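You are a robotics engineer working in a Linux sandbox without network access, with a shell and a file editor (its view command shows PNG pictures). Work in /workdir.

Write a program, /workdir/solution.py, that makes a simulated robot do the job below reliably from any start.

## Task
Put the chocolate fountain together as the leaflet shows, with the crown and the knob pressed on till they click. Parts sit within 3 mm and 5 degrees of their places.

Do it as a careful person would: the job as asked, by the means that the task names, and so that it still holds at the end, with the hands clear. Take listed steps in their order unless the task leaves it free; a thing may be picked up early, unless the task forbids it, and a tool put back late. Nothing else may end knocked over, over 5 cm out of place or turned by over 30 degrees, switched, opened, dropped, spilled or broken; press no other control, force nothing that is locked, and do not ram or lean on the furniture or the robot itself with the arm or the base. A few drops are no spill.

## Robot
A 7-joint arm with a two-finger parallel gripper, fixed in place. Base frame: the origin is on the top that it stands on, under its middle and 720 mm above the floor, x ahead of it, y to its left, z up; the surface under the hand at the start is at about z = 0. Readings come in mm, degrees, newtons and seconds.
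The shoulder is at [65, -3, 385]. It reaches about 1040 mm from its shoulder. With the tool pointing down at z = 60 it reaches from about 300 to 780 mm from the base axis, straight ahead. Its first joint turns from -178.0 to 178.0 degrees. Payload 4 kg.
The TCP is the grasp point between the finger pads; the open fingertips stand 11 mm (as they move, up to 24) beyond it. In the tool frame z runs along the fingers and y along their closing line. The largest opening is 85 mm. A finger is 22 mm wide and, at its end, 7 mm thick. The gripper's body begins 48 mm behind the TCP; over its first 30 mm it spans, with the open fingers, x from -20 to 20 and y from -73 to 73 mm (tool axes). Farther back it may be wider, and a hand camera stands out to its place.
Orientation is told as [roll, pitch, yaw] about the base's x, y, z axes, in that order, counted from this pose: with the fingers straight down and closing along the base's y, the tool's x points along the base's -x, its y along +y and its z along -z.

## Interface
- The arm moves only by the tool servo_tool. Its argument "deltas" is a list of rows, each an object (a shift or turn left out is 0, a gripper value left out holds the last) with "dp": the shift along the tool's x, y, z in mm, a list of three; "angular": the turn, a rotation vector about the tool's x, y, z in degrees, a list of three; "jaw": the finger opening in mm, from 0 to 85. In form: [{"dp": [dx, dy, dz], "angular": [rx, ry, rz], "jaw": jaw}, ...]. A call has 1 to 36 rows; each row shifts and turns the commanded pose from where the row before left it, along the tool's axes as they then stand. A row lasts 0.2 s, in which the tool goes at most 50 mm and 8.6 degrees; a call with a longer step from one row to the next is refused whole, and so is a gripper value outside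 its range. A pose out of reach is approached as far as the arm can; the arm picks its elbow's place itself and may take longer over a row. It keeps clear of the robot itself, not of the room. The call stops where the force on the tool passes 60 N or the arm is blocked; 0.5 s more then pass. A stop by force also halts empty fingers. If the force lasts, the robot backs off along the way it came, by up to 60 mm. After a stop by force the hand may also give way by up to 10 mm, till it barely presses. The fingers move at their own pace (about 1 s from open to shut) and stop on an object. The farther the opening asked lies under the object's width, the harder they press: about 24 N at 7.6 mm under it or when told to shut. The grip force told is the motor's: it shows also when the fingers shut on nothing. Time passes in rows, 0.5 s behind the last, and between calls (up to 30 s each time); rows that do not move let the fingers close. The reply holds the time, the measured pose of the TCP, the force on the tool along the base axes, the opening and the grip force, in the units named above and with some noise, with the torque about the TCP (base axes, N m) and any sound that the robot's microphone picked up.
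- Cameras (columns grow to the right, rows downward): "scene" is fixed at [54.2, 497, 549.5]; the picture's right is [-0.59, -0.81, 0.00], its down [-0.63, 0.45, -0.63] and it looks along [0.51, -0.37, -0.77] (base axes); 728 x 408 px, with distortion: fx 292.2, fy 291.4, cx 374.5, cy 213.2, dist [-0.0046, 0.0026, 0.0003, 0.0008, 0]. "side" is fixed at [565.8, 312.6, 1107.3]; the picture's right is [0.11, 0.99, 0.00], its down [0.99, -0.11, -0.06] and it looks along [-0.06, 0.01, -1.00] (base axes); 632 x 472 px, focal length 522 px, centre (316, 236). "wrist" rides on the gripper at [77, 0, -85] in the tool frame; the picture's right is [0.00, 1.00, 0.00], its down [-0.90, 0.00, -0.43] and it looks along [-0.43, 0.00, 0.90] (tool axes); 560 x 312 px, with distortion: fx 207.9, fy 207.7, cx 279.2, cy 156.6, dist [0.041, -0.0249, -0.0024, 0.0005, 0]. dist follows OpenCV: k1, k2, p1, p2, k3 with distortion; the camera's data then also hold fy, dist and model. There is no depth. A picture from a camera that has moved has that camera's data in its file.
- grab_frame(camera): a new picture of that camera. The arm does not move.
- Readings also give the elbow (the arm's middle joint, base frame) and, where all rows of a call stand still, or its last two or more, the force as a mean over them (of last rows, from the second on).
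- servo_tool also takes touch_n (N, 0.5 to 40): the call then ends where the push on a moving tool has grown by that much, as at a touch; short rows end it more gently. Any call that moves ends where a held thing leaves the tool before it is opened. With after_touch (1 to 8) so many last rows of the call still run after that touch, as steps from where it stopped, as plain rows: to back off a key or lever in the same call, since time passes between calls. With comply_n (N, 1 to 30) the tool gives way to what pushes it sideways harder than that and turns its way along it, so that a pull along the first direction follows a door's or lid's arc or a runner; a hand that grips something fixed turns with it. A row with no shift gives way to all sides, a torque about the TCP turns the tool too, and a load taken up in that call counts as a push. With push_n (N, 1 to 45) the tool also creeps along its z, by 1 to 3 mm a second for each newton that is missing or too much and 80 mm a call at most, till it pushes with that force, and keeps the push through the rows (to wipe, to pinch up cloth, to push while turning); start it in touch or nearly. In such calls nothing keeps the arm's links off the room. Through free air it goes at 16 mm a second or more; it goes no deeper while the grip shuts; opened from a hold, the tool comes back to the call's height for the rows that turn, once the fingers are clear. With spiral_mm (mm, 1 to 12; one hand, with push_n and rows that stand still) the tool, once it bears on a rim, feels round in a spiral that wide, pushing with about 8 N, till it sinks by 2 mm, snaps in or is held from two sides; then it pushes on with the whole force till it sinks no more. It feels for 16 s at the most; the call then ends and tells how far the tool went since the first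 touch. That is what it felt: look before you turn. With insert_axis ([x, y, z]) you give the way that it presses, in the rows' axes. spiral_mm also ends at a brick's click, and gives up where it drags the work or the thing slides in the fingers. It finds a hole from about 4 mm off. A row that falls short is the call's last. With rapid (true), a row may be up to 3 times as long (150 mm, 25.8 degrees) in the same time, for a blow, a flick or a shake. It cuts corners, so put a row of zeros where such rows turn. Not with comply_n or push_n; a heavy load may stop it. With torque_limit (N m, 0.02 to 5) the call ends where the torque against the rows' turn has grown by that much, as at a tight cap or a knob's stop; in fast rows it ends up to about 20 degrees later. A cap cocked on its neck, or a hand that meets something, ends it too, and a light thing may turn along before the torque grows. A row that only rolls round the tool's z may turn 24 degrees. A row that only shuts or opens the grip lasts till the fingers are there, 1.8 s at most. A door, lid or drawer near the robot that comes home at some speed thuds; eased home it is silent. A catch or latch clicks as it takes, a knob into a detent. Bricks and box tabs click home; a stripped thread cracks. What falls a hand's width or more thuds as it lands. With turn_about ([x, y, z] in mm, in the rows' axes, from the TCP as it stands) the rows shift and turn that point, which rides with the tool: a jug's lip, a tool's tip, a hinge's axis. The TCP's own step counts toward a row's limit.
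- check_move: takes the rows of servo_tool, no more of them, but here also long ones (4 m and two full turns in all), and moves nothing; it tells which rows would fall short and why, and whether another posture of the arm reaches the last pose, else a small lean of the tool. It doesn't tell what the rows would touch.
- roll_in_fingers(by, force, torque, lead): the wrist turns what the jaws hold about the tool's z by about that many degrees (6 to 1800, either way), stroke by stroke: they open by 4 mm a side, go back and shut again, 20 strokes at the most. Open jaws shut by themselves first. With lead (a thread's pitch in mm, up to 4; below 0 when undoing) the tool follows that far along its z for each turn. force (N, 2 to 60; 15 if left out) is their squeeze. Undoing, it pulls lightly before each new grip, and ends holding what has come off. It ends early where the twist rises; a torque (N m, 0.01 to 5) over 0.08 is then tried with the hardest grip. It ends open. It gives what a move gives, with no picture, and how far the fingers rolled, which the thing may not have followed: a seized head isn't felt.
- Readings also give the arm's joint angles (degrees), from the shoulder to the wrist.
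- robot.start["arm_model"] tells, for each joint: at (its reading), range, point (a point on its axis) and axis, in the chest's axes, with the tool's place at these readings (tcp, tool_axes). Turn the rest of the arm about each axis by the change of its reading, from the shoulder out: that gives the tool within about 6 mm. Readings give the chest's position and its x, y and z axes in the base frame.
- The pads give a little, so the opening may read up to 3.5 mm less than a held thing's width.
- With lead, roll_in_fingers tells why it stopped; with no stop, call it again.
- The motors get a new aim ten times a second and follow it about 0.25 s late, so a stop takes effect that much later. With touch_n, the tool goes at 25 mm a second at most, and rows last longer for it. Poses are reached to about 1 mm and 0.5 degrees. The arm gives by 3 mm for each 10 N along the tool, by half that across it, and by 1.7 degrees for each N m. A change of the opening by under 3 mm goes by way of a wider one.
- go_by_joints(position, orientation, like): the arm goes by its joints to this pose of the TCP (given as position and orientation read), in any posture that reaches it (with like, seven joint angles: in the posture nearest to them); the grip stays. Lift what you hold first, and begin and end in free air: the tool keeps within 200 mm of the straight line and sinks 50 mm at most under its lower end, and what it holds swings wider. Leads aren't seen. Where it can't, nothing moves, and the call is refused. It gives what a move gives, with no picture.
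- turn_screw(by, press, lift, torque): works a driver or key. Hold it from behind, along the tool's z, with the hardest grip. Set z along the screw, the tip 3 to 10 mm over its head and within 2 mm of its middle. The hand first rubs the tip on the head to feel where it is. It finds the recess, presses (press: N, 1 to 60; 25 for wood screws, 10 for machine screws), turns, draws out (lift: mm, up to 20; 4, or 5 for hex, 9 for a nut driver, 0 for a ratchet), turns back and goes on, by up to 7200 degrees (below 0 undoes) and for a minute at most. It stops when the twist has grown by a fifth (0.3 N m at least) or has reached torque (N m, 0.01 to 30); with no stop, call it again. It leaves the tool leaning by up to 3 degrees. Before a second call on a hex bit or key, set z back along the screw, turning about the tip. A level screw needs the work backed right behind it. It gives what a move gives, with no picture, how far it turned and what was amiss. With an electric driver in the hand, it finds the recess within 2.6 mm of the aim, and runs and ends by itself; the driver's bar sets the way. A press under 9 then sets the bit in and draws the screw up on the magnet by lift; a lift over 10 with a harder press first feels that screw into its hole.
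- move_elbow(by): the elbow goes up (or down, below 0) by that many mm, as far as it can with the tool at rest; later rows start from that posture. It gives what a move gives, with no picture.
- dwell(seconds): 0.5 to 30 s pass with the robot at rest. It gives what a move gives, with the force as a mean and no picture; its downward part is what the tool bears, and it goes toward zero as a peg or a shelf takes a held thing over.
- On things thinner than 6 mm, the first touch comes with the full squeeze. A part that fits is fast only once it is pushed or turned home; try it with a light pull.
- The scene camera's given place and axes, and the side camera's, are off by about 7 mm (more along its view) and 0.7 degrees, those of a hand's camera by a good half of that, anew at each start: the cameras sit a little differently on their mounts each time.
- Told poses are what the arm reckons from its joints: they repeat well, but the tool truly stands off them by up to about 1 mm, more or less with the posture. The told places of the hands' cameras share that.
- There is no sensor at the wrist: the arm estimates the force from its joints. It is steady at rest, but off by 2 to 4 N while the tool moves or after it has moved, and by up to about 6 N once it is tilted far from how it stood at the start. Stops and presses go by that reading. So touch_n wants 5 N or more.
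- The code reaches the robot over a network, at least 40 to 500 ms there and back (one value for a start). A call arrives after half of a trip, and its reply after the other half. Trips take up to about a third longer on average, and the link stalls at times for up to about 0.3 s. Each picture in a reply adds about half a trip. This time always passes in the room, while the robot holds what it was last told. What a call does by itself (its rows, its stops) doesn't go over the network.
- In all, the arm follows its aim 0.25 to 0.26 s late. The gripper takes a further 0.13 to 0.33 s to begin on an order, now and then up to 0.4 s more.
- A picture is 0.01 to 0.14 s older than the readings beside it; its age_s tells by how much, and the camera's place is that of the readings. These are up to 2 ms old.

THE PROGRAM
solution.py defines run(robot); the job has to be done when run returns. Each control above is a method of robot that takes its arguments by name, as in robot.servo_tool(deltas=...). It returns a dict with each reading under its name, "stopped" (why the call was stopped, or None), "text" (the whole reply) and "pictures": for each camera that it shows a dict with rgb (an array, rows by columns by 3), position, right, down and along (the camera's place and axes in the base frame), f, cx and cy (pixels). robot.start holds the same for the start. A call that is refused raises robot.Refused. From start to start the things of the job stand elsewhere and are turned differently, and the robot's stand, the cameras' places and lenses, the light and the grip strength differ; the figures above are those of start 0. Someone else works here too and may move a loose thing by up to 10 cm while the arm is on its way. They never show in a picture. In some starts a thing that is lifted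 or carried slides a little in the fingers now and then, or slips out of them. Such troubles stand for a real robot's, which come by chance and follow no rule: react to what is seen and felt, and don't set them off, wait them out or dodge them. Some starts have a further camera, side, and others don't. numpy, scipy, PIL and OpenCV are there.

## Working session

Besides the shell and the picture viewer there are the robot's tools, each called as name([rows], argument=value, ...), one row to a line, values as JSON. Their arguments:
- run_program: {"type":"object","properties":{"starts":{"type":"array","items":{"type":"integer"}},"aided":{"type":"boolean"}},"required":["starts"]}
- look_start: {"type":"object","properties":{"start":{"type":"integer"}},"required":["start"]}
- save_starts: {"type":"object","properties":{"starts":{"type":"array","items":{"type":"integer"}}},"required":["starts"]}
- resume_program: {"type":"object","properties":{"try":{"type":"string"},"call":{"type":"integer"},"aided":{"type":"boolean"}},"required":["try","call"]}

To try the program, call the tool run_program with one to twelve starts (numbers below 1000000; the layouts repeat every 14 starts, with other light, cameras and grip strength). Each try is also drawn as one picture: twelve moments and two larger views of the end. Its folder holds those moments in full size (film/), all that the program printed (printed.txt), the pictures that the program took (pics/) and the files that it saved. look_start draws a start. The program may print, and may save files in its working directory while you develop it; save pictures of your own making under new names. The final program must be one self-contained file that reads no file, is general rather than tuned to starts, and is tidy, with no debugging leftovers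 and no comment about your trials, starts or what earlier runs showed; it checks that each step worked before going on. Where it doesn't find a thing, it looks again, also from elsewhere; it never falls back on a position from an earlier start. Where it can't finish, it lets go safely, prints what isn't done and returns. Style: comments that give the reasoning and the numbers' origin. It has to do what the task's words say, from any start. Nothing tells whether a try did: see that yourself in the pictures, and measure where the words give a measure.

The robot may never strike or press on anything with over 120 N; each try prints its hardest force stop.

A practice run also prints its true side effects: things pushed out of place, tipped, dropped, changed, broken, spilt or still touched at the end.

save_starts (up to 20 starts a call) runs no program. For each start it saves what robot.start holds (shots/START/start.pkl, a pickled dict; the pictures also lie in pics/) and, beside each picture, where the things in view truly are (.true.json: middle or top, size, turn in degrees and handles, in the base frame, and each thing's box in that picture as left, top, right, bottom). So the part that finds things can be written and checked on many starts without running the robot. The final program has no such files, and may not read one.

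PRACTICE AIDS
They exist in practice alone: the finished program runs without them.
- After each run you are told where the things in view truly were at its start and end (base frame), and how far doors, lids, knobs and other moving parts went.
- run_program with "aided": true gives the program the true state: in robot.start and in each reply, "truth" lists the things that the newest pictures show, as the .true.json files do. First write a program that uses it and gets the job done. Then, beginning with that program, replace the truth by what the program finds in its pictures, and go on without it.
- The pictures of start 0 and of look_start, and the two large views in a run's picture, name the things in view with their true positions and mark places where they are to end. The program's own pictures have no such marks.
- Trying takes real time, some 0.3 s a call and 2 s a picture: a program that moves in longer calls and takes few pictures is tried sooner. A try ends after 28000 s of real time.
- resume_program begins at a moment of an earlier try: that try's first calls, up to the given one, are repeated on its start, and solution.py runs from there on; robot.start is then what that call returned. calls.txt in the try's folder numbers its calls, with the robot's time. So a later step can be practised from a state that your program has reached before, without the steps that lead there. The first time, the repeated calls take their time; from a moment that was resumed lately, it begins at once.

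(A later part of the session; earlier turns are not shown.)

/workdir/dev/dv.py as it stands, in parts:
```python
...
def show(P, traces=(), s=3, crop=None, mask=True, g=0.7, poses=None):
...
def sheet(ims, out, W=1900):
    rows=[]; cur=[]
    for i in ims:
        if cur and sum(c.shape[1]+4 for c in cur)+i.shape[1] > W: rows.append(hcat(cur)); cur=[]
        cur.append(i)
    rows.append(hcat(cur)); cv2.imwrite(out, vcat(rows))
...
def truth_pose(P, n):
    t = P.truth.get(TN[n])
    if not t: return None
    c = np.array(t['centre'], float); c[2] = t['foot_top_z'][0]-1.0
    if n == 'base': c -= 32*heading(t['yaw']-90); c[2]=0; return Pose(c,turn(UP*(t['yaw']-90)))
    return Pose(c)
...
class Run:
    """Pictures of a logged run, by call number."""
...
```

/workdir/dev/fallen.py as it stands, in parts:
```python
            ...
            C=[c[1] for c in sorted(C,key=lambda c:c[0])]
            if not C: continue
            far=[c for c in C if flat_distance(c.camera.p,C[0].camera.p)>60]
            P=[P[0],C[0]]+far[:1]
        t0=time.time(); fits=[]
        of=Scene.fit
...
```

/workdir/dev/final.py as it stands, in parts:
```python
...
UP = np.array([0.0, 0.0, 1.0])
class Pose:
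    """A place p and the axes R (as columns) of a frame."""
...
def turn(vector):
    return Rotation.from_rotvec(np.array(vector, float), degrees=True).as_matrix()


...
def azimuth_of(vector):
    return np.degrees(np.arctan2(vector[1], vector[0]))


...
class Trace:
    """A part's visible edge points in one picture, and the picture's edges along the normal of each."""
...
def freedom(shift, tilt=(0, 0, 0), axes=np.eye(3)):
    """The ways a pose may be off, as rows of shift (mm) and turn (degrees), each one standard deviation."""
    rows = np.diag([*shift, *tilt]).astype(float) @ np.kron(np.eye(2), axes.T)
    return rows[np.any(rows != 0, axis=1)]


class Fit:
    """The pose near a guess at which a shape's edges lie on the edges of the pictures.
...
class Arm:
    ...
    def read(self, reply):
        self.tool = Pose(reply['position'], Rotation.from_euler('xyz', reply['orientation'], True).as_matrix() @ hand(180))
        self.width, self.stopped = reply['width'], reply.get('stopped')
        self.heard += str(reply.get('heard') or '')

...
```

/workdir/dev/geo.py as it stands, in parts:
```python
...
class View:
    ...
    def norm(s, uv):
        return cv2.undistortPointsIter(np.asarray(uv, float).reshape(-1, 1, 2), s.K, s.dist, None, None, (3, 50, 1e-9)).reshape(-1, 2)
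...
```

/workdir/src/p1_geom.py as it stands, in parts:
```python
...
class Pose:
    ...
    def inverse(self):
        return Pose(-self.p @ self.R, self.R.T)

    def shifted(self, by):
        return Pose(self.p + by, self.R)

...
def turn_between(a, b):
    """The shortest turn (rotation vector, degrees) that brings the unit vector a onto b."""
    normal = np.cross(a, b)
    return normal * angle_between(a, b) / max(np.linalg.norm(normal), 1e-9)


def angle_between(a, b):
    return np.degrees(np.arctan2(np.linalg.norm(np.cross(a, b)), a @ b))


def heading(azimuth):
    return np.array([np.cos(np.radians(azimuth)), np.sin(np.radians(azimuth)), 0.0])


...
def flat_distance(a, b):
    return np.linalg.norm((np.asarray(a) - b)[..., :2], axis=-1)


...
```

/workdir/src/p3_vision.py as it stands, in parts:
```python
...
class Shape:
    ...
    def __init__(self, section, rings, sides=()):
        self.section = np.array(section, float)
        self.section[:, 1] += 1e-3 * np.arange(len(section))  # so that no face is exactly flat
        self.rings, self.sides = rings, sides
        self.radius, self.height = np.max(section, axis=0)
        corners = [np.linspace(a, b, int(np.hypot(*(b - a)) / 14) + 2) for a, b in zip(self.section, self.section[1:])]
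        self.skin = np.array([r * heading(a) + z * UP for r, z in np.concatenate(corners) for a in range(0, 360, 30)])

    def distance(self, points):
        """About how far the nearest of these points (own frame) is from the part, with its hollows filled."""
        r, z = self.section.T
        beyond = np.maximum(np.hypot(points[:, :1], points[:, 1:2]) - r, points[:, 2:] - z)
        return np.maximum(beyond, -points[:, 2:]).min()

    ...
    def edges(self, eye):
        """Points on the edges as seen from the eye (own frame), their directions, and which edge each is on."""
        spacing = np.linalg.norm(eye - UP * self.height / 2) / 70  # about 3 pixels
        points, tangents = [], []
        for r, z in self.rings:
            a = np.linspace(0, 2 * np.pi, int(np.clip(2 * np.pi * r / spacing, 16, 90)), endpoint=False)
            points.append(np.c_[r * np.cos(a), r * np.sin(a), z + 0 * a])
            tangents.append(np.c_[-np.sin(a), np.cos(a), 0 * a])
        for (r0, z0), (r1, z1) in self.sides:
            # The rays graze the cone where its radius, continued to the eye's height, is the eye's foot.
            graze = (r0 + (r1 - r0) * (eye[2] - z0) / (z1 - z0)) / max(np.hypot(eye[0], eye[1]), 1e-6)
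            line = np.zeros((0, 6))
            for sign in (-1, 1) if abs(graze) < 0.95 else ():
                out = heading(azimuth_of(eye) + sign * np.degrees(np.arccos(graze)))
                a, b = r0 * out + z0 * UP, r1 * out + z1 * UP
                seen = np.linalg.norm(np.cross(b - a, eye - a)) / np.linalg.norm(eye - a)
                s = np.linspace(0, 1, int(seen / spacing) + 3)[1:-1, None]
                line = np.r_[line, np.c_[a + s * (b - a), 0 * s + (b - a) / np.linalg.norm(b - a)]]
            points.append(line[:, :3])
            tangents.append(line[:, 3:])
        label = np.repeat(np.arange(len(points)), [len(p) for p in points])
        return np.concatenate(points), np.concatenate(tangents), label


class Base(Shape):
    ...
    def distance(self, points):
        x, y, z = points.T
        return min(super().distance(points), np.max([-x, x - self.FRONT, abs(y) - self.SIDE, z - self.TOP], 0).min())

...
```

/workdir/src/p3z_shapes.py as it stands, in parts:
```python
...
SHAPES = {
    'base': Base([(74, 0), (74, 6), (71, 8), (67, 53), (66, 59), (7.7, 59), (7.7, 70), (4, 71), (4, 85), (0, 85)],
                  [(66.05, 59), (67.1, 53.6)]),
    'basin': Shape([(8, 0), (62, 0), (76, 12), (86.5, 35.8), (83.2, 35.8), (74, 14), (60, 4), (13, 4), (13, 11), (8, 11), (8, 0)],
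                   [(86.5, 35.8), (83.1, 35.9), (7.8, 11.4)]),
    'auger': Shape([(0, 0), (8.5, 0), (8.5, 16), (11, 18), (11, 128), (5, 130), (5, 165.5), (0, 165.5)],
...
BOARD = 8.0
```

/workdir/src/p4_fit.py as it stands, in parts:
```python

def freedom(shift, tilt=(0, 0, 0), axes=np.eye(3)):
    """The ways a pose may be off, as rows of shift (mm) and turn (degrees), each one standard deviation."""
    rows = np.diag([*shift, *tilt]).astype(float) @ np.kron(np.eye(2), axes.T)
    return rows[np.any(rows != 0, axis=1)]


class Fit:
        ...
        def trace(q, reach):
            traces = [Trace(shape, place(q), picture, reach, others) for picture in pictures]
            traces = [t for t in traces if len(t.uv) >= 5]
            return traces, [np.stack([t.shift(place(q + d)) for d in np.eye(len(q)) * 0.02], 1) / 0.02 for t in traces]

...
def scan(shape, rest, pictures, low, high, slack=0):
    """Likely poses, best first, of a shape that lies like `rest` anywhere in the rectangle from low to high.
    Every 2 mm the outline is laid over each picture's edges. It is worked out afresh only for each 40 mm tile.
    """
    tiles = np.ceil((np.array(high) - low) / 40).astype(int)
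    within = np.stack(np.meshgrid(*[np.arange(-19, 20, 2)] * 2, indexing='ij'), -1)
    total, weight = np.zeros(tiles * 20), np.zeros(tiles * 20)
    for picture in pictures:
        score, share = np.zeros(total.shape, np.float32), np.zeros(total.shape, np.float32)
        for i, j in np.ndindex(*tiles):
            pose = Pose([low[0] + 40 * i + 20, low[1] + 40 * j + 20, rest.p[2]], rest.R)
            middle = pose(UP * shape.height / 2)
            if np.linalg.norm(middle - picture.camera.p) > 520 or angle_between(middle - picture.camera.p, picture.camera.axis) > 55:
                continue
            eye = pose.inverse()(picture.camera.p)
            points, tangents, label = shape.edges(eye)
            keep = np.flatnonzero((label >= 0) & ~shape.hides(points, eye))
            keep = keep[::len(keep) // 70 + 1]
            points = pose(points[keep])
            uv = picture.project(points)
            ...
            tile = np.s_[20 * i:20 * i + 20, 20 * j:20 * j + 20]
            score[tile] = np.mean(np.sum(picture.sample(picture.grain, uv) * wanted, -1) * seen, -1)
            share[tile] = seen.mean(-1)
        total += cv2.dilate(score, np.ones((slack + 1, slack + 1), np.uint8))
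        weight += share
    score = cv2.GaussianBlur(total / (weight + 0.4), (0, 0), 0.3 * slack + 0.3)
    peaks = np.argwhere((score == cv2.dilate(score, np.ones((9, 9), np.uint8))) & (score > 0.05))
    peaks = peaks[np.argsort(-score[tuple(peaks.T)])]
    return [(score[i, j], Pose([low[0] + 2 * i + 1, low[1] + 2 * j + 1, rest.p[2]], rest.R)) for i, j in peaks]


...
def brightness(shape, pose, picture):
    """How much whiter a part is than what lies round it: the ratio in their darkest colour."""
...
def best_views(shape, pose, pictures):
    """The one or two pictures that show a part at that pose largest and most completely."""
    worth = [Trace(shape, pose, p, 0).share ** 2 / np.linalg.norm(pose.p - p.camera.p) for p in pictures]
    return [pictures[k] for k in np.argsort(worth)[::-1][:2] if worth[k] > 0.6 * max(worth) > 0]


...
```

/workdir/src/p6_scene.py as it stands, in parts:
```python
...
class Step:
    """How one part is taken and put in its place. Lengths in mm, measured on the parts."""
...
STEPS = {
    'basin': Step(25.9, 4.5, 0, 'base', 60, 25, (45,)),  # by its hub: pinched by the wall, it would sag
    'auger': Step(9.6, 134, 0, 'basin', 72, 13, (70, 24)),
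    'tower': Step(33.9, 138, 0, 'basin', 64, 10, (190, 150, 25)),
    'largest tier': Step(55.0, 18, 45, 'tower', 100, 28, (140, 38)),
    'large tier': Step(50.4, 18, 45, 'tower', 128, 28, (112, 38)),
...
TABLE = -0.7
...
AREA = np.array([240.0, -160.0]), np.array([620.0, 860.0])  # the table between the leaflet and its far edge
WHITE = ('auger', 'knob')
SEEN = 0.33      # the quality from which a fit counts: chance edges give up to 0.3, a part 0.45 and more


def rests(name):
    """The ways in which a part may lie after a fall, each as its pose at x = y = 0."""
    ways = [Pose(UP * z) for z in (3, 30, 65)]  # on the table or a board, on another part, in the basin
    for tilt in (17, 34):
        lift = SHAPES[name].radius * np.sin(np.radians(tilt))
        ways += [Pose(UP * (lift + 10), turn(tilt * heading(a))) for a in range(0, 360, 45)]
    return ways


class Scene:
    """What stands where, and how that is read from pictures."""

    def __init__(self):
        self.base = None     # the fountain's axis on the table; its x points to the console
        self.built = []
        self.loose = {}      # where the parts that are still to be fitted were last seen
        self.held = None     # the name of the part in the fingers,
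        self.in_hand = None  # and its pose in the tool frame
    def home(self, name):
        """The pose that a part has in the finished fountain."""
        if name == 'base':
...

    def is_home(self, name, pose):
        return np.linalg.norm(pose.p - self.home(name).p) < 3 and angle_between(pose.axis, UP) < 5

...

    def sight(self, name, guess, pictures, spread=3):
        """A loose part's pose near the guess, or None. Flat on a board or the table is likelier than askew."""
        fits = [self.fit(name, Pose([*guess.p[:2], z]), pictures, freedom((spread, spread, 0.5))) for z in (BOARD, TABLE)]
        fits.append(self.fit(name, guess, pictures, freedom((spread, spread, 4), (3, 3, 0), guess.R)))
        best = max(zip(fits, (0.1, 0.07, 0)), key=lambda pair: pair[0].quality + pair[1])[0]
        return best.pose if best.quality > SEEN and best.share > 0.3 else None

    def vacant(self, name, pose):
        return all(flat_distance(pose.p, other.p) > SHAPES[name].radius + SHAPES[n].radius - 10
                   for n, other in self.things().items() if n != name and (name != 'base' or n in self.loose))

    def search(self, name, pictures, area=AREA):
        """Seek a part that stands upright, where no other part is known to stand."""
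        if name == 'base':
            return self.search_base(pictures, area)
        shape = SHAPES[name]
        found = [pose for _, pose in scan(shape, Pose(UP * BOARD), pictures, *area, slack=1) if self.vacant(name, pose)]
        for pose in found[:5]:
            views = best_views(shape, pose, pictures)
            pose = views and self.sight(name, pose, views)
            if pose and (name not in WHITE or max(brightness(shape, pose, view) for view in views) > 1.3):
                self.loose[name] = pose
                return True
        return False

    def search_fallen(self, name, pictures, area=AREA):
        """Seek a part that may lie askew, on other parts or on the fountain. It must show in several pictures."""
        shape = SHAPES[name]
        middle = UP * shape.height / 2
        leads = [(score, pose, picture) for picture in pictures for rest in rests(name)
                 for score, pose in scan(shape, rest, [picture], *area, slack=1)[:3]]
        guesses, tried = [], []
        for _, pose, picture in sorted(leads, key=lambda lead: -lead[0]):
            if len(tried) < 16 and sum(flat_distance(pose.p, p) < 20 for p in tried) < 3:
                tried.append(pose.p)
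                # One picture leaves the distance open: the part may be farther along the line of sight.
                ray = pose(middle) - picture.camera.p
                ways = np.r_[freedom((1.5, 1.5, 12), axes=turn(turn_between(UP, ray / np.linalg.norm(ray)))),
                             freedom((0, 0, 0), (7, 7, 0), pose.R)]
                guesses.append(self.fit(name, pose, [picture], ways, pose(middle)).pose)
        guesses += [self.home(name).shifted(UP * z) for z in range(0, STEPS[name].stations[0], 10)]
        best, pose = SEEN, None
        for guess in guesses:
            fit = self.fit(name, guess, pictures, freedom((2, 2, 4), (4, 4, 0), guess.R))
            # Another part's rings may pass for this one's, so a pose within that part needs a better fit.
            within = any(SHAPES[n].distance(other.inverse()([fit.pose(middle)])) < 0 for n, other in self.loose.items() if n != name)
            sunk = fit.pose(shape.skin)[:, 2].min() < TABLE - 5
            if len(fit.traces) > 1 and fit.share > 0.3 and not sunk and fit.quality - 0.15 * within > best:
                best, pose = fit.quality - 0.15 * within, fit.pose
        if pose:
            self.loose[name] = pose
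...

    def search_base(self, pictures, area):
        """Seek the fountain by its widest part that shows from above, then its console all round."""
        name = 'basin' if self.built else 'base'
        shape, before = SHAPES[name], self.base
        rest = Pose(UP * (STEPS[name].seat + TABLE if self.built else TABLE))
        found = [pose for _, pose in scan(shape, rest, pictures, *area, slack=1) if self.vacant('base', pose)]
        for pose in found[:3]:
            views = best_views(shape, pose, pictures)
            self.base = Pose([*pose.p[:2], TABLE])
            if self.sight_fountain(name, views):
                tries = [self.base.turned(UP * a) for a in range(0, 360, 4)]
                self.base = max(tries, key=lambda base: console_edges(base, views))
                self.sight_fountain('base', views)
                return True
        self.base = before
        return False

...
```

```bash
cd /workdir; cut2() { sed 's/stopped in row [0-9]*: the force.*/TOUCH/; s/ \[[-0-9. ]*\] F/ F/; s/{.*}//' | cut -c1-165; }; echo 13; sed -n '/TAKEN knob/,$p' runs/015_start13/log.txt | grep -E "TOUCH|HEARD|GAP|force|fit knob.*tilt" | cut2 | grep -v "fit knob" | head -14;  grep HEARD runs/015_start13/log.txt | sort | uniq -c; echo 35; grep -B1 -E "TROUBLE the f" runs/015_start35/log.txt | cut2 | head -4; echo 34; grep -B1 "TROUBLE" runs/015_start34/log.txt | cut2; echo 36; grep -B7 -E "LOOK_FOR small t" runs/015_start36/log.txt | cut2 | head -24; grep FALLEN runs/015_start36/log.txt
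```

```text
13
  #243 t421 step[-0.1 -0.3 -21.0]  p[469.8 332.3 55.5] err[-0.0 0.2 8.2] F[-1 2 -1] w25.5 TOUCH
  #244 t423 step[0.0 0.0 -6.2]  p[470.0 332.0 55.5] err[0.2 -0.3 6.2] F[-0 2 -1] w25.5 TOUCH
   GAP 0.2 az 0 off [0.0 0.0 0.0] lateral [0.3 -0.1]
  #249 t431 step[-0.1 0.2 -23.8]  p[469.8 331.4 55.5] err[0.1 -0.6 8.7] F[-2 0 1] w25.5 TOUCH
  #250 t433 step[0.0 0.0 -6.7]  p[469.7 331.3 55.5] err[-0.1 -0.1 6.7] F[-1 0 -1] w25.5 TOUCH
   GAP 0.7 az 0 off [0.0 0.0 0.0] lateral [-0.0 -0.7]
  #257 t442 step[0.3 0.8 -20.5]  p[469.7 331.9 55.4] err[-0.3 -0.3 7.9] F[0 2 2] w25.5 TOUCH
  #258 t444 step[0.0 0.0 -5.9]  p[469.8 332.0 55.4] err[0.1 0.1 5.9] F[-0 2 1] w25.5 TOUCH
   GAP -0.1 az 0 off [1.0 0.0 0.0] lateral [0.7 -0.1]
  #265 t454 step[-0.2 -0.7 -19.5]  p[468.8 331.8 55.4] err[0.0 -0.3 9.0] F[-0 -1 -0] w25.5 TOUCH
  #266 t456 step[0.0 0.0 -7.0]  p[468.8 331.8 55.4] err[0.0 0.0 7.0] F[1 -1 -1] w25.5 TOUCH
   GAP 1.0 az 0 off [-1.0 0.0 0.0] lateral [-0.9 -0.2]
  #273 t465 step[-0.0 -0.0 -20.8]  p[469.6 332.1 59.8] err[0.1 -0.8 13.5] F[-1 -0 1] w25.5 TOUCH
  #274 t467 step[0.0 0.0 -11.5]  p[469.2 332.2 59.3] err[-0.4 0.1 11.0] F[-1 0 -1] w25.5 TOUCH
      2       HEARD snap
35
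      fit base [67] q0.00 n0 sh0.00 [373.6 329.3 -0.7] tilt[0.0 0.0] d[0.0 0.0 0.0] yaw30.6 TRUE[374.3 330.0] z[0.0, 85.0] yaw30.0 tilt0
TROUBLE the fountain is not where it was
--
      fit base [100] q0.00 n0 sh0.00 [373.3 329.2 -0.7] tilt[0.0 0.0] d[0.0 0.0 0.0] yaw30.6 TRUE[374.3 330.0] z[0.0, 85.0] yaw30.0 tilt0
34
      fit small tier [168] q0.46 n210 sh0.77 [377.8 410.0 158.3] tilt[-0.5 -0.5] d[0.4 0.3 3.0] TRUE[377.0 410.0] z[156.0, 181.0] yaw36.0 tilt0
TROUBLE the small tier does not sit right
36
FETCH small tier
  #179 t296 step[0.0 0.0 50.0]  p[384.2 349.6 278.4] err[-0.8 -0.5 0.4] F[-0 -1 -2] w68.4  
  #180 t298 step[85.2 212.3 -0.4]  p[469.1 562.2 278.3] err[-0.3 0.3 0.3] F[0 -2 -0] w85.2  [38 48 -44 91 -86 -50 80]
  #181 LOOK
      fit small tier [181] q0.30 n153 sh1.00 [477.5 567.0 8.0] tilt[0.0 0.0] d[-0.8 -0.1 -0.0] TRUE[480.0 567.0] z[9.0, 34.0] yaw3.0 tilt0
      fit small tier [181] q0.31 n149 sh1.00 [477.5 565.8 -0.8] tilt[0.0 0.0] d[-0.8 -1.3 -0.1] TRUE[480.0 567.0] z[9.0, 34.0] yaw3.0 tilt0
      fit small tier [181] q0.30 n153 sh1.00 [476.3 567.3 6.1] tilt[2.7 -0.7] d[-2.1 0.3 -1.9] TRUE[480.0 567.0] z[9.0, 34.0] yaw3.0 tilt0
LOOK_FOR small tier
--
  #187 LOOK
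FALLEN small tier True [480.1 566.3 -0.5] tilt[-4.8 3.4]  TRUE[480.0 567.0] z[9.0, 34.0] yaw3.0 tilt0
  #189 t311 step[94.7 -38.4 -1.5]  p[466.1 568.3 277.4] err[0.4 0.8 -0.6] F[-1 -2 0] w85.2  [38 54 -53 90 -78 -63 82]
  #190 LOOK
      fit small tier [190] q0.32 n153 sh1.00 [478.4 567.1 8.0] tilt[0.0 0.0] d[-1.7 0.8 0.0] TRUE[480.0 567.0] z[9.0, 34.0] yaw3.0 tilt0
      fit small tier [190] q0.34 n149 sh1.00 [479.4 563.4 -0.7] tilt[0.0 0.0] d[-0.7 -3.0 -0.0] TRUE[480.0 567.0] z[9.0, 34.0] yaw3.0 tilt0
      fit small tier [190] q0.40 n147 sh1.00 [480.7 564.3 -4.7] tilt[-2.9 5.7] d[0.6 -2.1 -4.2] TRUE[480.0 567.0] z[9.0, 34.0] yaw3.0 tilt0
LOOK_FOR small tier
--
      fit small tier [205, 207] q0.37 n302 sh1.00 [478.2 566.2 -0.7] tilt[0.0 0.0] d[-2.8 -0.8 -0.0] TRUE[480.0 567.0] z[9.0, 34.0] yaw3.0 tilt0
      fit small tier [205, 207] q0.42 n302 sh1.00 [477.9 566.4 1.7] tilt[3.0 2.4] d[-3.1 -0.6 -6.3] TRUE[480.0 567.0] z[9.0, 34.0] yaw3.0 tilt0
  #211 t341 step[41.5 -89.5 -0.3]  p[468.9 562.9 278.0] err[0.3 0.2 0.0] F[0 -1 -0] w85.2  
  #212 LOOK
      fit small tier [212] q0.32 n153 sh1.00 [477.7 567.2 8.0] tilt[0.0 0.0] d[-0.5 0.9 0.0] TRUE[480.0 567.0] z[9.0, 34.0] yaw3.0 tilt0
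      fit small tier [212] q0.32 n149 sh1.00 [477.4 566.1 -0.7] tilt[0.0 0.0] d[-0.9 -0.1 -0.0] TRUE[480.0 567.0] z[9.0, 34.0] yaw3.0 tilt0
FALLEN basin True [347.1 29.0 8.5] tilt[-0.2 0.3]  TRUE[347.0 29.0] z[9.0, 45.0] yaw0.0 tilt0
FALLEN small tier True [480.1 566.3 -0.5] tilt[-4.8 3.4]  TRUE[480.0 567.0] z[9.0, 34.0] yaw3.0 tilt0
FALLEN small tier False [480.1 566.3 -0.5] tilt[-4.8 3.4]  TRUE[480.0 567.0] z[9.0, 34.0] yaw3.0 tilt0
FALLEN small tier False [478.2 566.2 -0.7] tilt[0.0 0.0]  TRUE[480.0 567.0] z[9.0, 34.0] yaw3.0 tilt0
FALLEN small tier True [477.3 566.0 -4.5] tilt[1.0 0.5]  TRUE[480.0 567.0] z[9.0, 34.0] yaw3.0 tilt0
```

```bash
cd /workdir; cat > dev/t11.py <<'E'
exec(open('/workdir/dev/dv.py').read())
ims=[]; R=Run('015_start36')
for n in (181,183,185):
    P=R[n]; pose=truth_pose(P,'small tier'); f=Fit(SHAPES['small tier'],pose,[P],freedom((1,1,0.3)))
    ims.append(show(P,f.traces,s=6,crop='auto',mask=False)); print(n,f.quality,f.pose.p-pose.p)
sheet(ims,'v/a.png',W=1700)
R=Run('015_start35'); P=R[67]; m=P.m; ih=Pose(*m['in_hand']); base=Pose(*m['base']); print(ih.p, azimuth_of(P.tool.R[:,0]))
for a in range(0,100,10):
    b=Pose(base.p,turn(UP*(azimuth_of(P.tool.R[:,0])-a))); b2=Pose(base.p,turn(UP*(azimuth_of(P.tool.R[:,0])+a)))
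    print(a,[len(Trace(SHAPES['base'],x,P,2,[(SHAPES['basin'],P.tool*ih)]).uv) for x in (b,b2)],end='; ')
E
python3 dev/t11.py
```

```text
181 0.2896106216349734 [-0.96178686 -0.06029261  0.00512098]
183 0.3123812465974264 [-0.20538769 -0.39561062 -0.00955672]
185 0.2834413713249363 [-0.52121208  0.38183567  0.00481607]
[-0.71297697  0.         29.12185182] 59.7
0 [3, 3]; 10 [4, 5]; 20 [6, 6]; 30 [5, 5]; 40 [13, 14]; 50 [21, 24]; 60 [9, 9]; 70 [0, 0]; 80 [0, 0]; 90 [0, 0]; 
```

View /workdir/v/a.png

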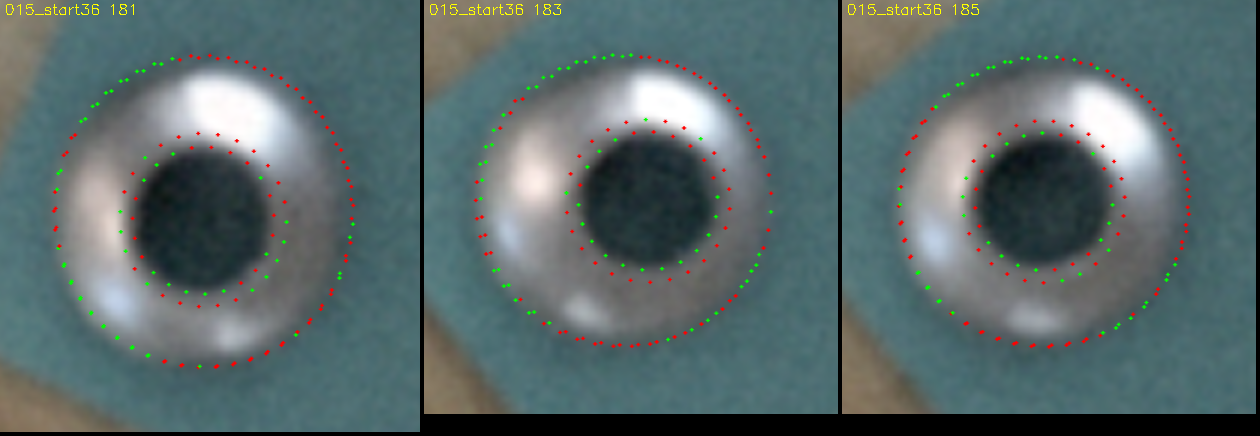

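```bash
cd /workdir; cat > dev/sub.py <<'E'
def sub(p, *pairs):
    s=open(p).read()
    for a,b in pairs:
        assert a in s, a
        s=s.replace(a,b)
    open(p,'w').write(s)
def between(p, a, b, new):
    s=open(p).read(); i=s.index(a); j=s.index(b,i); open(p,'w').write(s[:i]+new+s[j:])
E
python3 - <<'E'
exec(open('dev/sub.py').read())
sub('src/p3_vision.py', ("        self.radius, self.height = np.max(section, axis=0)\n","        self.radius, self.height = np.max(section, axis=0)\n        self.middle = UP * self.height / 2\n"),
 ("np.linalg.norm(eye - UP * self.height / 2)","np.linalg.norm(eye - self.middle)"))
sub('src/p4_fit.py', ("pose = Pose([low[0] + 40 * i + 20, low[1] + 40 * j + 20, rest.p[2]], rest.R)","pose = rest.shifted([low[0] + 40 * i + 20, low[1] + 40 * j + 20, 0])"),
 ("middle = pose(UP * shape.height / 2)","middle = pose(shape.middle)"),
 ("Pose([low[0] + 2 * i + 1, low[1] + 2 * j + 1, rest.p[2]], rest.R))","rest.shifted([low[0] + 2 * i + 1, low[1] + 2 * j + 1, 0]))"))
S='src/p6_scene.py'
sub(S, ("Step(9.6, 134,","Step(9.6, 140,"),
 ("        return np.linalg.norm(pose.p - self.home(name).p) < 3 and angle_between(pose.axis, UP) < 5",
  "        \"\"\"Within the task's 3 mm and 5 degrees; from above, heights are seen only to about 3 mm more.\"\"\"\n        off = pose.p - self.home(name).p\n        return np.hypot(*off[:2]) < 3 and abs(off[2]) < 6 and tilt_of(pose) < 5"))
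between(S,'def rests(name):','class Scene:','''def rests(name):
    """The ways in which a part may lie after a fall, each as its pose with the middle over the origin."""
    shape = SHAPES[name]
    ways = [(0, 0, z) for z in (3, 30, 65)]  # on the table or a board, on another part, in the basin
    ways += [(tilt, a, 10) for tilt in (17, 34) for a in range(0, 360, 45)]
    if name in ON_ITS_SIDE:
        ways += [(ON_ITS_SIDE[name], a, 3) for a in range(0, 360, 4 if shape.height > 100 else 20)] + [(180, 0, 3)]
    poses = [(Pose(np.zeros(3), turn(tilt * heading(a))), z) for tilt, a, z in ways]
    return [pose.shifted([*-pose(shape.middle)[:2], z - pose(shape.skin)[:, 2].min()]) for pose, z in poses]


''')
sub(S,("WHITE = ('auger', 'knob')\n","WHITE = ('auger', 'knob')\nON_ITS_SIDE = {'tower': 94, 'crown': 74, 'knob': 90}  # the parts that can be stood up again, and their tilts\n"))
between(S,'    def sight(self, name','    def vacant','''    def sight(self, name, guess, pictures, spread=3):
        """The best fit of a loose part near the guess. Flat on a board or the table is likelier than askew."""
        shape = SHAPES[name]
        ways = freedom((spread, spread, 4), (spread, spread, 0) / np.sqrt(max(shape.height / 40, 1)), guess.R)
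        fits = [(self.fit(name, guess, pictures, ways, guess(shape.middle)), 0)]
        if tilt_of(guess) < 15:
            fits += [(self.fit(name, Pose([*guess.p[:2], z]), pictures, freedom((spread, spread, 0.5))), bonus)
                     for z, bonus in ((BOARD, 0.1), (TABLE, 0.07))]
        return max(fits, key=lambda pair: pair[0].quality + pair[1])[0]

    def merit(self, name, fit):
        """A fit's quality, less what speaks against it being that part."""
        shape = SHAPES[name]
        if fit.share < 0.3 or fit.pose(shape.skin)[:, 2].min() < TABLE - 5:
            return 0.0
        if name in WHITE and max(brightness(shape, fit.pose, trace.picture) for trace in fit.traces) < 1.3:
            return 0.0
        # Another part's rings may pass for this one's, so a pose within that part needs a better fit.
        middle = [fit.pose(shape.middle)]
        within = any(SHAPES[n].distance(other.inverse()(middle)) < 0 for n, other in self.loose.items() if n != name)
        return fit.quality - 0.15 * within

''')
between(S,'        for pose in found[:5]:','    def search_base','''        for pose in found[:5]:
            views = best_views(shape, pose, pictures)
            fit = views and self.sight(name, pose, views)
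            if fit and self.merit(name, fit) > SEEN:
                self.loose[name] = fit.pose
                return True
        return False

    def candidates(self, name, pictures, area=AREA):
        """Where a part may lie, also askew, on other parts or on the fountain: up to three poses, best first."""
        shape = SHAPES[name]
        leads = [(score, pose, picture) for picture in pictures for rest in rests(name)
                 for score, pose in scan(shape, rest, [picture], *area, slack=1)[:3]]
        guesses, tried = [], []
        for _, pose, picture in sorted(leads, key=lambda lead: -lead[0]):
            middle = pose(shape.middle)
            if len(tried) < 24 and sum(flat_distance(middle, other) < 20 for other in tried) < 4:
                tried.append(middle)
                # One picture leaves the distance open: the part may be farther along the line of sight.
                ray = (middle - picture.camera.p) / np.linalg.norm(middle - picture.camera.p)
                ways = np.r_[freedom((1.5, 1.5, 12), axes=turn(turn_between(UP, ray))),
                             freedom((0, 0, 0), (7, 7, 0) / np.sqrt(max(shape.height / 40, 1)), pose.R)]
                guesses.append(self.fit(name, pose, [picture], ways, middle).pose)
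        if self.base:
            guesses += [self.home(name).shifted(UP * z) for z in range(0, STEPS[name].stations[0], 10)]
        fits = [self.sight(name, guess, pictures) for guess in guesses]
        poses = []
        for merit, fit in sorted(((self.merit(name, fit), fit) for fit in fits), key=lambda pair: -pair[0]):
            if merit > 0.22 and all(np.linalg.norm(fit.pose.p - pose.p) > 12 for pose in poses):
                poses.append(fit.pose)
        return poses[:3]

''')
sub('src/p1_geom.py',("def heading(azimuth):","def tilt_of(pose):\n    return angle_between(pose.axis, UP)\n\n\ndef heading(azimuth):"))
sub('src/p4_fit.py',("def freedom(shift, tilt=(0, 0, 0), axes=np.eye(3)):","def freedom(shift, tilt=(0, 0, 0), axes=np.eye(3)):"))
s=open('dev/fallen.py').read()
s=s[:s.index("        t0=time.time()")]+'''        t0=time.time(); M=[]
        om=Scene.merit
        def mm(self,n,f):
            r=om(self,n,f); M.append((r,f)); return r
        Scene.merit=mm
        C=s.candidates(d['name'],P,(near-140,near+140)); Scene.merit=om; mid=SHAPES[d['name']].middle
        print(f.split('/')[-2][4:],d['name'],'true tilt',t['tilt'],len(P),'|',[(np.round(p(mid)-t['centre']).astype(int).tolist(),round(tilt_of(p)),round(float(max(r for r,x in M if x.pose is p)),2)) for p in C],f'{time.time()-t0:.0f}s',flush=True)
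'''
s=s.replace("            if not C: continue\n            far","            if not C: C=[P[1]]\n            far")
open('dev/fallen.py','w').write(s)
E
(python3 dev/fallen.py crown,knob > /tmp/a.txt 2>&1 &  python3 dev/fallen.py tower > /tmp/b.txt 2>&1; wait); cat /tmp/a.txt /tmp/b.txt
```

```text
start20 crown true tilt 0 3 | [([0, 0, -2], 1, 0.54), ([108, 7, -52], 78, 0.4), ([9, -105, -47], 75, 0.33)] 10s
start21 crown true tilt 0 3 | [([-1, -1, -1], 0, 0.52), ([59, -86, 6], 84, 0.42), ([53, 57, 5], 81, 0.33)] 10s
start21 knob true tilt 0 3 | [([0, -1, 0], 2, 0.68), ([1, -1, -22], 0, 0.33), ([-2, 9, 25], 5, 0.31)] 7s
start22 knob true tilt 90 3 | [([1, -3, -2], 178, 0.33), ([130, -44, 58], 5, 0.29), ([96, 92, 8], 17, 0.25)] 7s
start23 crown true tilt 180 3 | [([-149, 129, 11], 78, 0.75), ([0, 1, -2], 179, 0.68), ([50, 110, 10], 81, 0.36)] 12s
start23 knob true tilt 28 3 | [([0, 0, -4], 30, 0.68), ([2, 0, -26], 0, 0.34), ([15, 1, 29], 4, 0.3)] 7s
start24 knob true tilt 0 3 | [([0, 0, -1], 0, 0.78), ([0, 0, -6], 174, 0.73), ([104, 32, 52], 5, 0.27)] 7s
start25 crown true tilt 0 3 | [([1, 1, -1], 0, 0.51), ([-165, 120, 10], 74, 0.39), ([-158, 67, 16], 75, 0.35)] 11s
start25 knob true tilt 0 3 | [([0, 0, -6], 175, 0.79), ([0, 0, -1], 0, 0.73), ([104, 30, 54], 5, 0.22)] 9s
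start26 crown true tilt 169 3 | [([-2, 0, 1], 172, 0.58), ([20, -118, 4], 76, 0.37), ([-1, 1, -6], 0, 0.34)] 12s
start26 knob true tilt 0 3 | [([0, -1, -1], 0, 0.73), ([13, 50, -1], 0, 0.33), ([16, 53, 12], 16, 0.3)] 7s
start27 crown true tilt 23 3 | [([32, -77, -4], 88, 0.55), ([-65, 157, -5], 71, 0.41), ([-32, 185, -1], 77, 0.37)] 10s
start28 crown true tilt 74 3 | [([3, 1, 6], 77, 0.5), ([-2, -28, 0], 75, 0.5), ([16, -26, 0], 79, 0.44)] 9s
start28 knob true tilt 0 3 | [([0, 0, -1], 0, 0.77), ([-1, 0, -9], 172, 0.7), ([114, 19, -5], 178, 0.26)] 9s
start29 crown true tilt 0 3 | [([-79, 89, 3], 73, 0.42), ([-72, 172, 5], 74, 0.38), ([-121, 32, 8], 75, 0.37)] 9s
start30 crown true tilt 180 3 | [([0, 1, 0], 179, 0.76), ([-1, 1, -10], 16, 0.45), ([40, 238, 6], 77, 0.42)] 9s
start31 crown true tilt 74 3 | [([1, 2, -1], 73, 0.54), ([-178, -28, 1], 77, 0.41), ([-39, -6, 2], 77, 0.39)] 9s
start31 knob true tilt 90 3 | [([2, 1, 0], 175, 0.39), ([1, 2, 7], 15, 0.34)] 7s
start20 tower true tilt 0 3 | [([0, 0, -2], 0, 0.58), ([-114, 122, 6], 16, 0.34), ([-109, 118, 6], 14, 0.3)] 46s
start21 tower true tilt 0 3 | [([-1, -1, -1], 0, 0.58)] 42s
start22 tower true tilt 0 3 | [([0, -1, -1], 0, 0.56), ([18, -39, -68], 89, 0.3), ([-2, -22, 1], 16, 0.27)] 39s
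start29 tower true tilt 88 3 | [([3, 4, -2], 95, 0.31), ([46, 99, 66], 15, 0.22)] 37s
start30 tower true tilt 96 3 | [([-8, 40, -9], 98, 0.23)] 34s
```

```bash
cd /workdir && ls && wc -l src/* && cat src/p6_scene.py
```

```text
dev
pics
runs
shots
solution.py
src
start0
v
   90 src/p1_geom.py
  191 src/p3_vision.py
   24 src/p3z_shapes.py
  172 src/p4_fit.py
   85 src/p5_arm.py
  199 src/p6_scene.py
  420 src/p7_job.py
 1181 total


@dataclass
class Step:
    """How one part is taken and put in its place. Lengths in mm, measured on the parts."""
    width: float      # the opening that is read with the part in the fingers
    hold: float       # height of the fingertips above its underside: deep, so that a slide doesn't lose it
    lean: float       # of the hand, in degrees; 45 keeps the palm off the tower that a ring passes down
    guide: str        # the part that shows where this one goes
    seat: float       # height of its underside above the table when it is home
    enters: float     # how far above that it first meets a tight place
    stations: tuple   # heights above the seat at which to stop, look and correct
    clicks: bool = False


# In the leaflet's order.
STEPS = {
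    'basin': Step(25.9, 4.5, 0, 'base', 60, 25, (45,)),  # by its hub: pinched by the wall, it would sag
    'auger': Step(9.6, 140, 0, 'basin', 72, 13, (70, 24)),
    'tower': Step(33.9, 138, 0, 'basin', 64, 10, (190, 150, 25)),
    'largest tier': Step(55.0, 18, 45, 'tower', 100, 28, (140, 38)),
    'large tier': Step(50.4, 18, 45, 'tower', 128, 28, (112, 38)),
    'small tier': Step(45.2, 18, 45, 'tower', 156, 28, (84, 38)),
    'smallest tier': Step(40.3, 18, 45, 'tower', 184, 30, (70, 40)),
    'crown': Step(53.2, 7, 45, 'tower', 221, 9, (70, 24), clicks=True),
    'knob': Step(25.9, 4, -12, 'base', 30, 10, (90, 22), clicks=True),
}
TABLE = -0.7
SPINDLE = 112.0  # from the fountain's axis to the knob's
CLEAR = 265.0    # nothing on the table is higher than the leaflet
AREA = np.array([240.0, -160.0]), np.array([620.0, 860.0])  # the table between the leaflet and its far edge
WHITE = ('auger', 'knob')
ON_ITS_SIDE = {'tower': 94, 'crown': 74, 'knob': 90}  # the parts that can be stood up again, and their tilts
SEEN = 0.33      # the quality from which a fit counts: chance edges give up to 0.3, a part 0.45 and more


def rests(name):
    """The ways in which a part may lie after a fall, each as its pose with the middle over the origin."""
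    shape = SHAPES[name]
    ways = [(0, 0, z) for z in (3, 30, 65)]  # on the table or a board, on another part, in the basin
    ways += [(tilt, a, 10) for tilt in (17, 34) for a in range(0, 360, 45)]
    if name in ON_ITS_SIDE:
        ways += [(ON_ITS_SIDE[name], a, 3) for a in range(0, 360, 4 if shape.height > 100 else 20)] + [(180, 0, 3)]
    poses = [(Pose(np.zeros(3), turn(tilt * heading(a))), z) for tilt, a, z in ways]
    return [pose.shifted([*-pose(shape.middle)[:2], z - pose(shape.skin)[:, 2].min()]) for pose, z in poses]


class Scene:
    """What stands where, and how that is read from pictures."""

    def __init__(self):
        self.base = None     # the fountain's axis on the table; its x points to the console
        self.built = []
        self.loose = {}      # where the parts that are still to be fitted were last seen
        self.held = None     # the name of the part in the fingers,
        self.in_hand = None  # and its pose in the tool frame

    def home(self, name):
        """The pose that a part has in the finished fountain."""
        if name == 'base':
            return self.base
        return self.base * Pose([SPINDLE if name == 'knob' else 0, 0, STEPS[name].seat])

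    def is_home(self, name, pose):
        """Within the task's 3 mm and 5 degrees; from above, heights are seen only to about 3 mm more."""
        off = pose.p - self.home(name).p
        return np.hypot(*off[:2]) < 3 and abs(off[2]) < 6 and tilt_of(pose) < 5

    def things(self):
        fountain = ['base', *self.built] if self.base else []
        return {**{name: self.home(name) for name in fountain}, **self.loose}

    def neighbours(self, name, near, picture):
        """The shapes and poses of what may hide a part near that place."""
        things = {n: pose for n, pose in self.things().items() if flat_distance(pose.p, near) < 220}
        if self.held:
            things[self.held] = picture.tool * self.in_hand
        return [(SHAPES[n], pose) for n, pose in things.items() if n != name]

    def in_plain_view(self, name, picture):
        pose = self.loose.get(name)
        return pose and Trace(SHAPES[name], pose, picture, 0, self.neighbours(name, pose.p, picture)).share > 0.8

    def fit(self, name, guess, pictures, ways, pivot=None):
        return Fit(SHAPES[name], guess, pictures, ways, self.neighbours(name, guess.p, pictures[-1]), pivot)

    def sight(self, name, guess, pictures, spread=3):
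        """The best fit of a loose part near the guess. Flat on a board or the table is likelier than askew."""
        shape = SHAPES[name]
        ways = freedom((spread, spread, 4), (spread, spread, 0) / np.sqrt(max(shape.height / 40, 1)), guess.R)
        fits = [(self.fit(name, guess, pictures, ways, guess(shape.middle)), 0)]
        if tilt_of(guess) < 15:
            fits += [(self.fit(name, Pose([*guess.p[:2], z]), pictures, freedom((spread, spread, 0.5))), bonus)
                     for z, bonus in ((BOARD, 0.1), (TABLE, 0.07))]
        return max(fits, key=lambda pair: pair[0].quality + pair[1])[0]

    def merit(self, name, fit):
        """A fit's quality, less what speaks against it being that part."""
        shape = SHAPES[name]
        if fit.share < 0.3 or fit.pose(shape.skin)[:, 2].min() < TABLE - 5:
            return 0.0
        if name in WHITE and max(brightness(shape, fit.pose, trace.picture) for trace in fit.traces) < 1.3:
            return 0.0
        # Another part's rings may pass for this one's, so a pose within that part needs a better fit.
        middle = [fit.pose(shape.middle)]
        within = any(SHAPES[n].distance(other.inverse()(middle)) < 0 for n, other in self.loose.items() if n != name)
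        return fit.quality - 0.15 * within

    def vacant(self, name, pose):
        return all(flat_distance(pose.p, other.p) > SHAPES[name].radius + SHAPES[n].radius - 10
                   for n, other in self.things().items() if n != name and (name != 'base' or n in self.loose))

    def search(self, name, pictures, area=AREA):
        """Seek a part that stands upright, where no other part is known to stand."""
        if name == 'base':
            return self.search_base(pictures, area)
        shape = SHAPES[name]
        found = [pose for _, pose in scan(shape, Pose(UP * BOARD), pictures, *area, slack=1) if self.vacant(name, pose)]
        for pose in found[:5]:
            views = best_views(shape, pose, pictures)
            fit = views and self.sight(name, pose, views)
            if fit and self.merit(name, fit) > SEEN:
                self.loose[name] = fit.pose
                return True
        return False

    def candidates(self, name, pictures, area=AREA):
        """Where a part may lie, also askew, on other parts or on the fountain: up to three poses, best first."""
        shape = SHAPES[name]
        leads = [(score, pose, picture) for picture in pictures for rest in rests(name)
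                 for score, pose in scan(shape, rest, [picture], *area, slack=1)[:3]]
        guesses, tried = [], []
        for _, pose, picture in sorted(leads, key=lambda lead: -lead[0]):
            middle = pose(shape.middle)
            if len(tried) < 24 and sum(flat_distance(middle, other) < 20 for other in tried) < 4:
                tried.append(middle)
                # One picture leaves the distance open: the part may be farther along the line of sight.
                ray = (middle - picture.camera.p) / np.linalg.norm(middle - picture.camera.p)
                ways = np.r_[freedom((1.5, 1.5, 12), axes=turn(turn_between(UP, ray))),
                             freedom((0, 0, 0), (7, 7, 0) / np.sqrt(max(shape.height / 40, 1)), pose.R)]
                guesses.append(self.fit(name, pose, [picture], ways, middle).pose)
        if self.base:
            guesses += [self.home(name).shifted(UP * z) for z in range(0, STEPS[name].stations[0], 10)]
        fits = [self.sight(name, guess, pictures) for guess in guesses]
        poses = []
        for merit, fit in sorted(((self.merit(name, fit), fit) for fit in fits), key=lambda pair: -pair[0]):
            if merit > 0.22 and all(np.linalg.norm(fit.pose.p - pose.p) > 12 for pose in poses):
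                poses.append(fit.pose)
        return poses[:3]

    def search_base(self, pictures, area):
        """Seek the fountain by its widest part that shows from above, then its console all round."""
        name = 'basin' if self.built else 'base'
        shape, before = SHAPES[name], self.base
        rest = Pose(UP * (STEPS[name].seat + TABLE if self.built else TABLE))
        found = [pose for _, pose in scan(shape, rest, pictures, *area, slack=1) if self.vacant('base', pose)]
        for pose in found[:3]:
            views = best_views(shape, pose, pictures)
            self.base = Pose([*pose.p[:2], TABLE])
            if self.sight_fountain(name, views):
                tries = [self.base.turned(UP * a) for a in range(0, 360, 4)]
                self.base = max(tries, key=lambda base: console_edges(base, views))
                self.sight_fountain('base', views)
                return True
        self.base = before
        return False

    def sight_fountain(self, guide, pictures, spread=3):
        """Measure where the fountain stands by one of its parts; False if that isn't seen near its place."""
        guess = self.home(guide)
        fit = self.fit(guide, guess, pictures, freedom((spread, spread, 0.4), (0, 0, 2.5 * (guide == 'base'))))
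        if fit.quality < SEEN or fit.count < 5:
            return False
        self.base = Pose([*fit.pose.p[:2], TABLE], fit.pose.R)
        return True

    def sight_held(self, picture):
        """Measure where the part sits in the fingers now: as it did, or slid down, or else turned in them too."""
        tool = picture.tool
        guess = tool * self.in_hand
        pivot = guess(UP * (STEPS[self.held].hold + 4))
        steady = freedom((1, 0.3, 1), (0.25, 1, 0), tool.R)  # the pads fix it along their closing line only
        fits = [self.fit(self.held, guess, [picture], ways, pivot)
                for ways in (steady, np.r_[steady, freedom((0, 0, 6))], 4 * steady)]
        fit = max(zip(fits, (0.15, 0.1, 0)), key=lambda pair: pair[0].quality + pair[1])[0]
        if fit.quality > SEEN:
            self.in_hand = tool.inverse() * fit.pose

    def crowding(self, tool, opening, but=None, load=np.zeros((0, 3))):
        """How far the hand and its load come within 15 mm of parts, leaflet and table, as a cost."""
        y, z = opening / 2, fingertip(opening)
        fingers = [box_points((-13, 13), side, (-40, z)) for side in ((y, y + 14), (-y - 14, -y))]
        points = tool(np.concatenate([HAND_BODY, *fingers, load]))
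        # The leaflet's foot is at most 255 mm ahead of the robot, on its left; it leans back by 1 in 2.
        # That is its worst place, so a third of the distance from it will do.
        x, y, z = points.T
        gaps = [np.max([0.9 * (x - 255 + z / 2), 150 - y, z - CLEAR], 0).min() / 3, tool(HAND_BODY)[:, 2].min() - BOARD]
        gaps += [SHAPES[n].distance(pose.inverse()(points)) for n, pose in self.things().items() if n != but]
        return sum(max(15 - gap, 0) ** 2 + 20 * max(3 - gap, 0) for gap in gaps)
```

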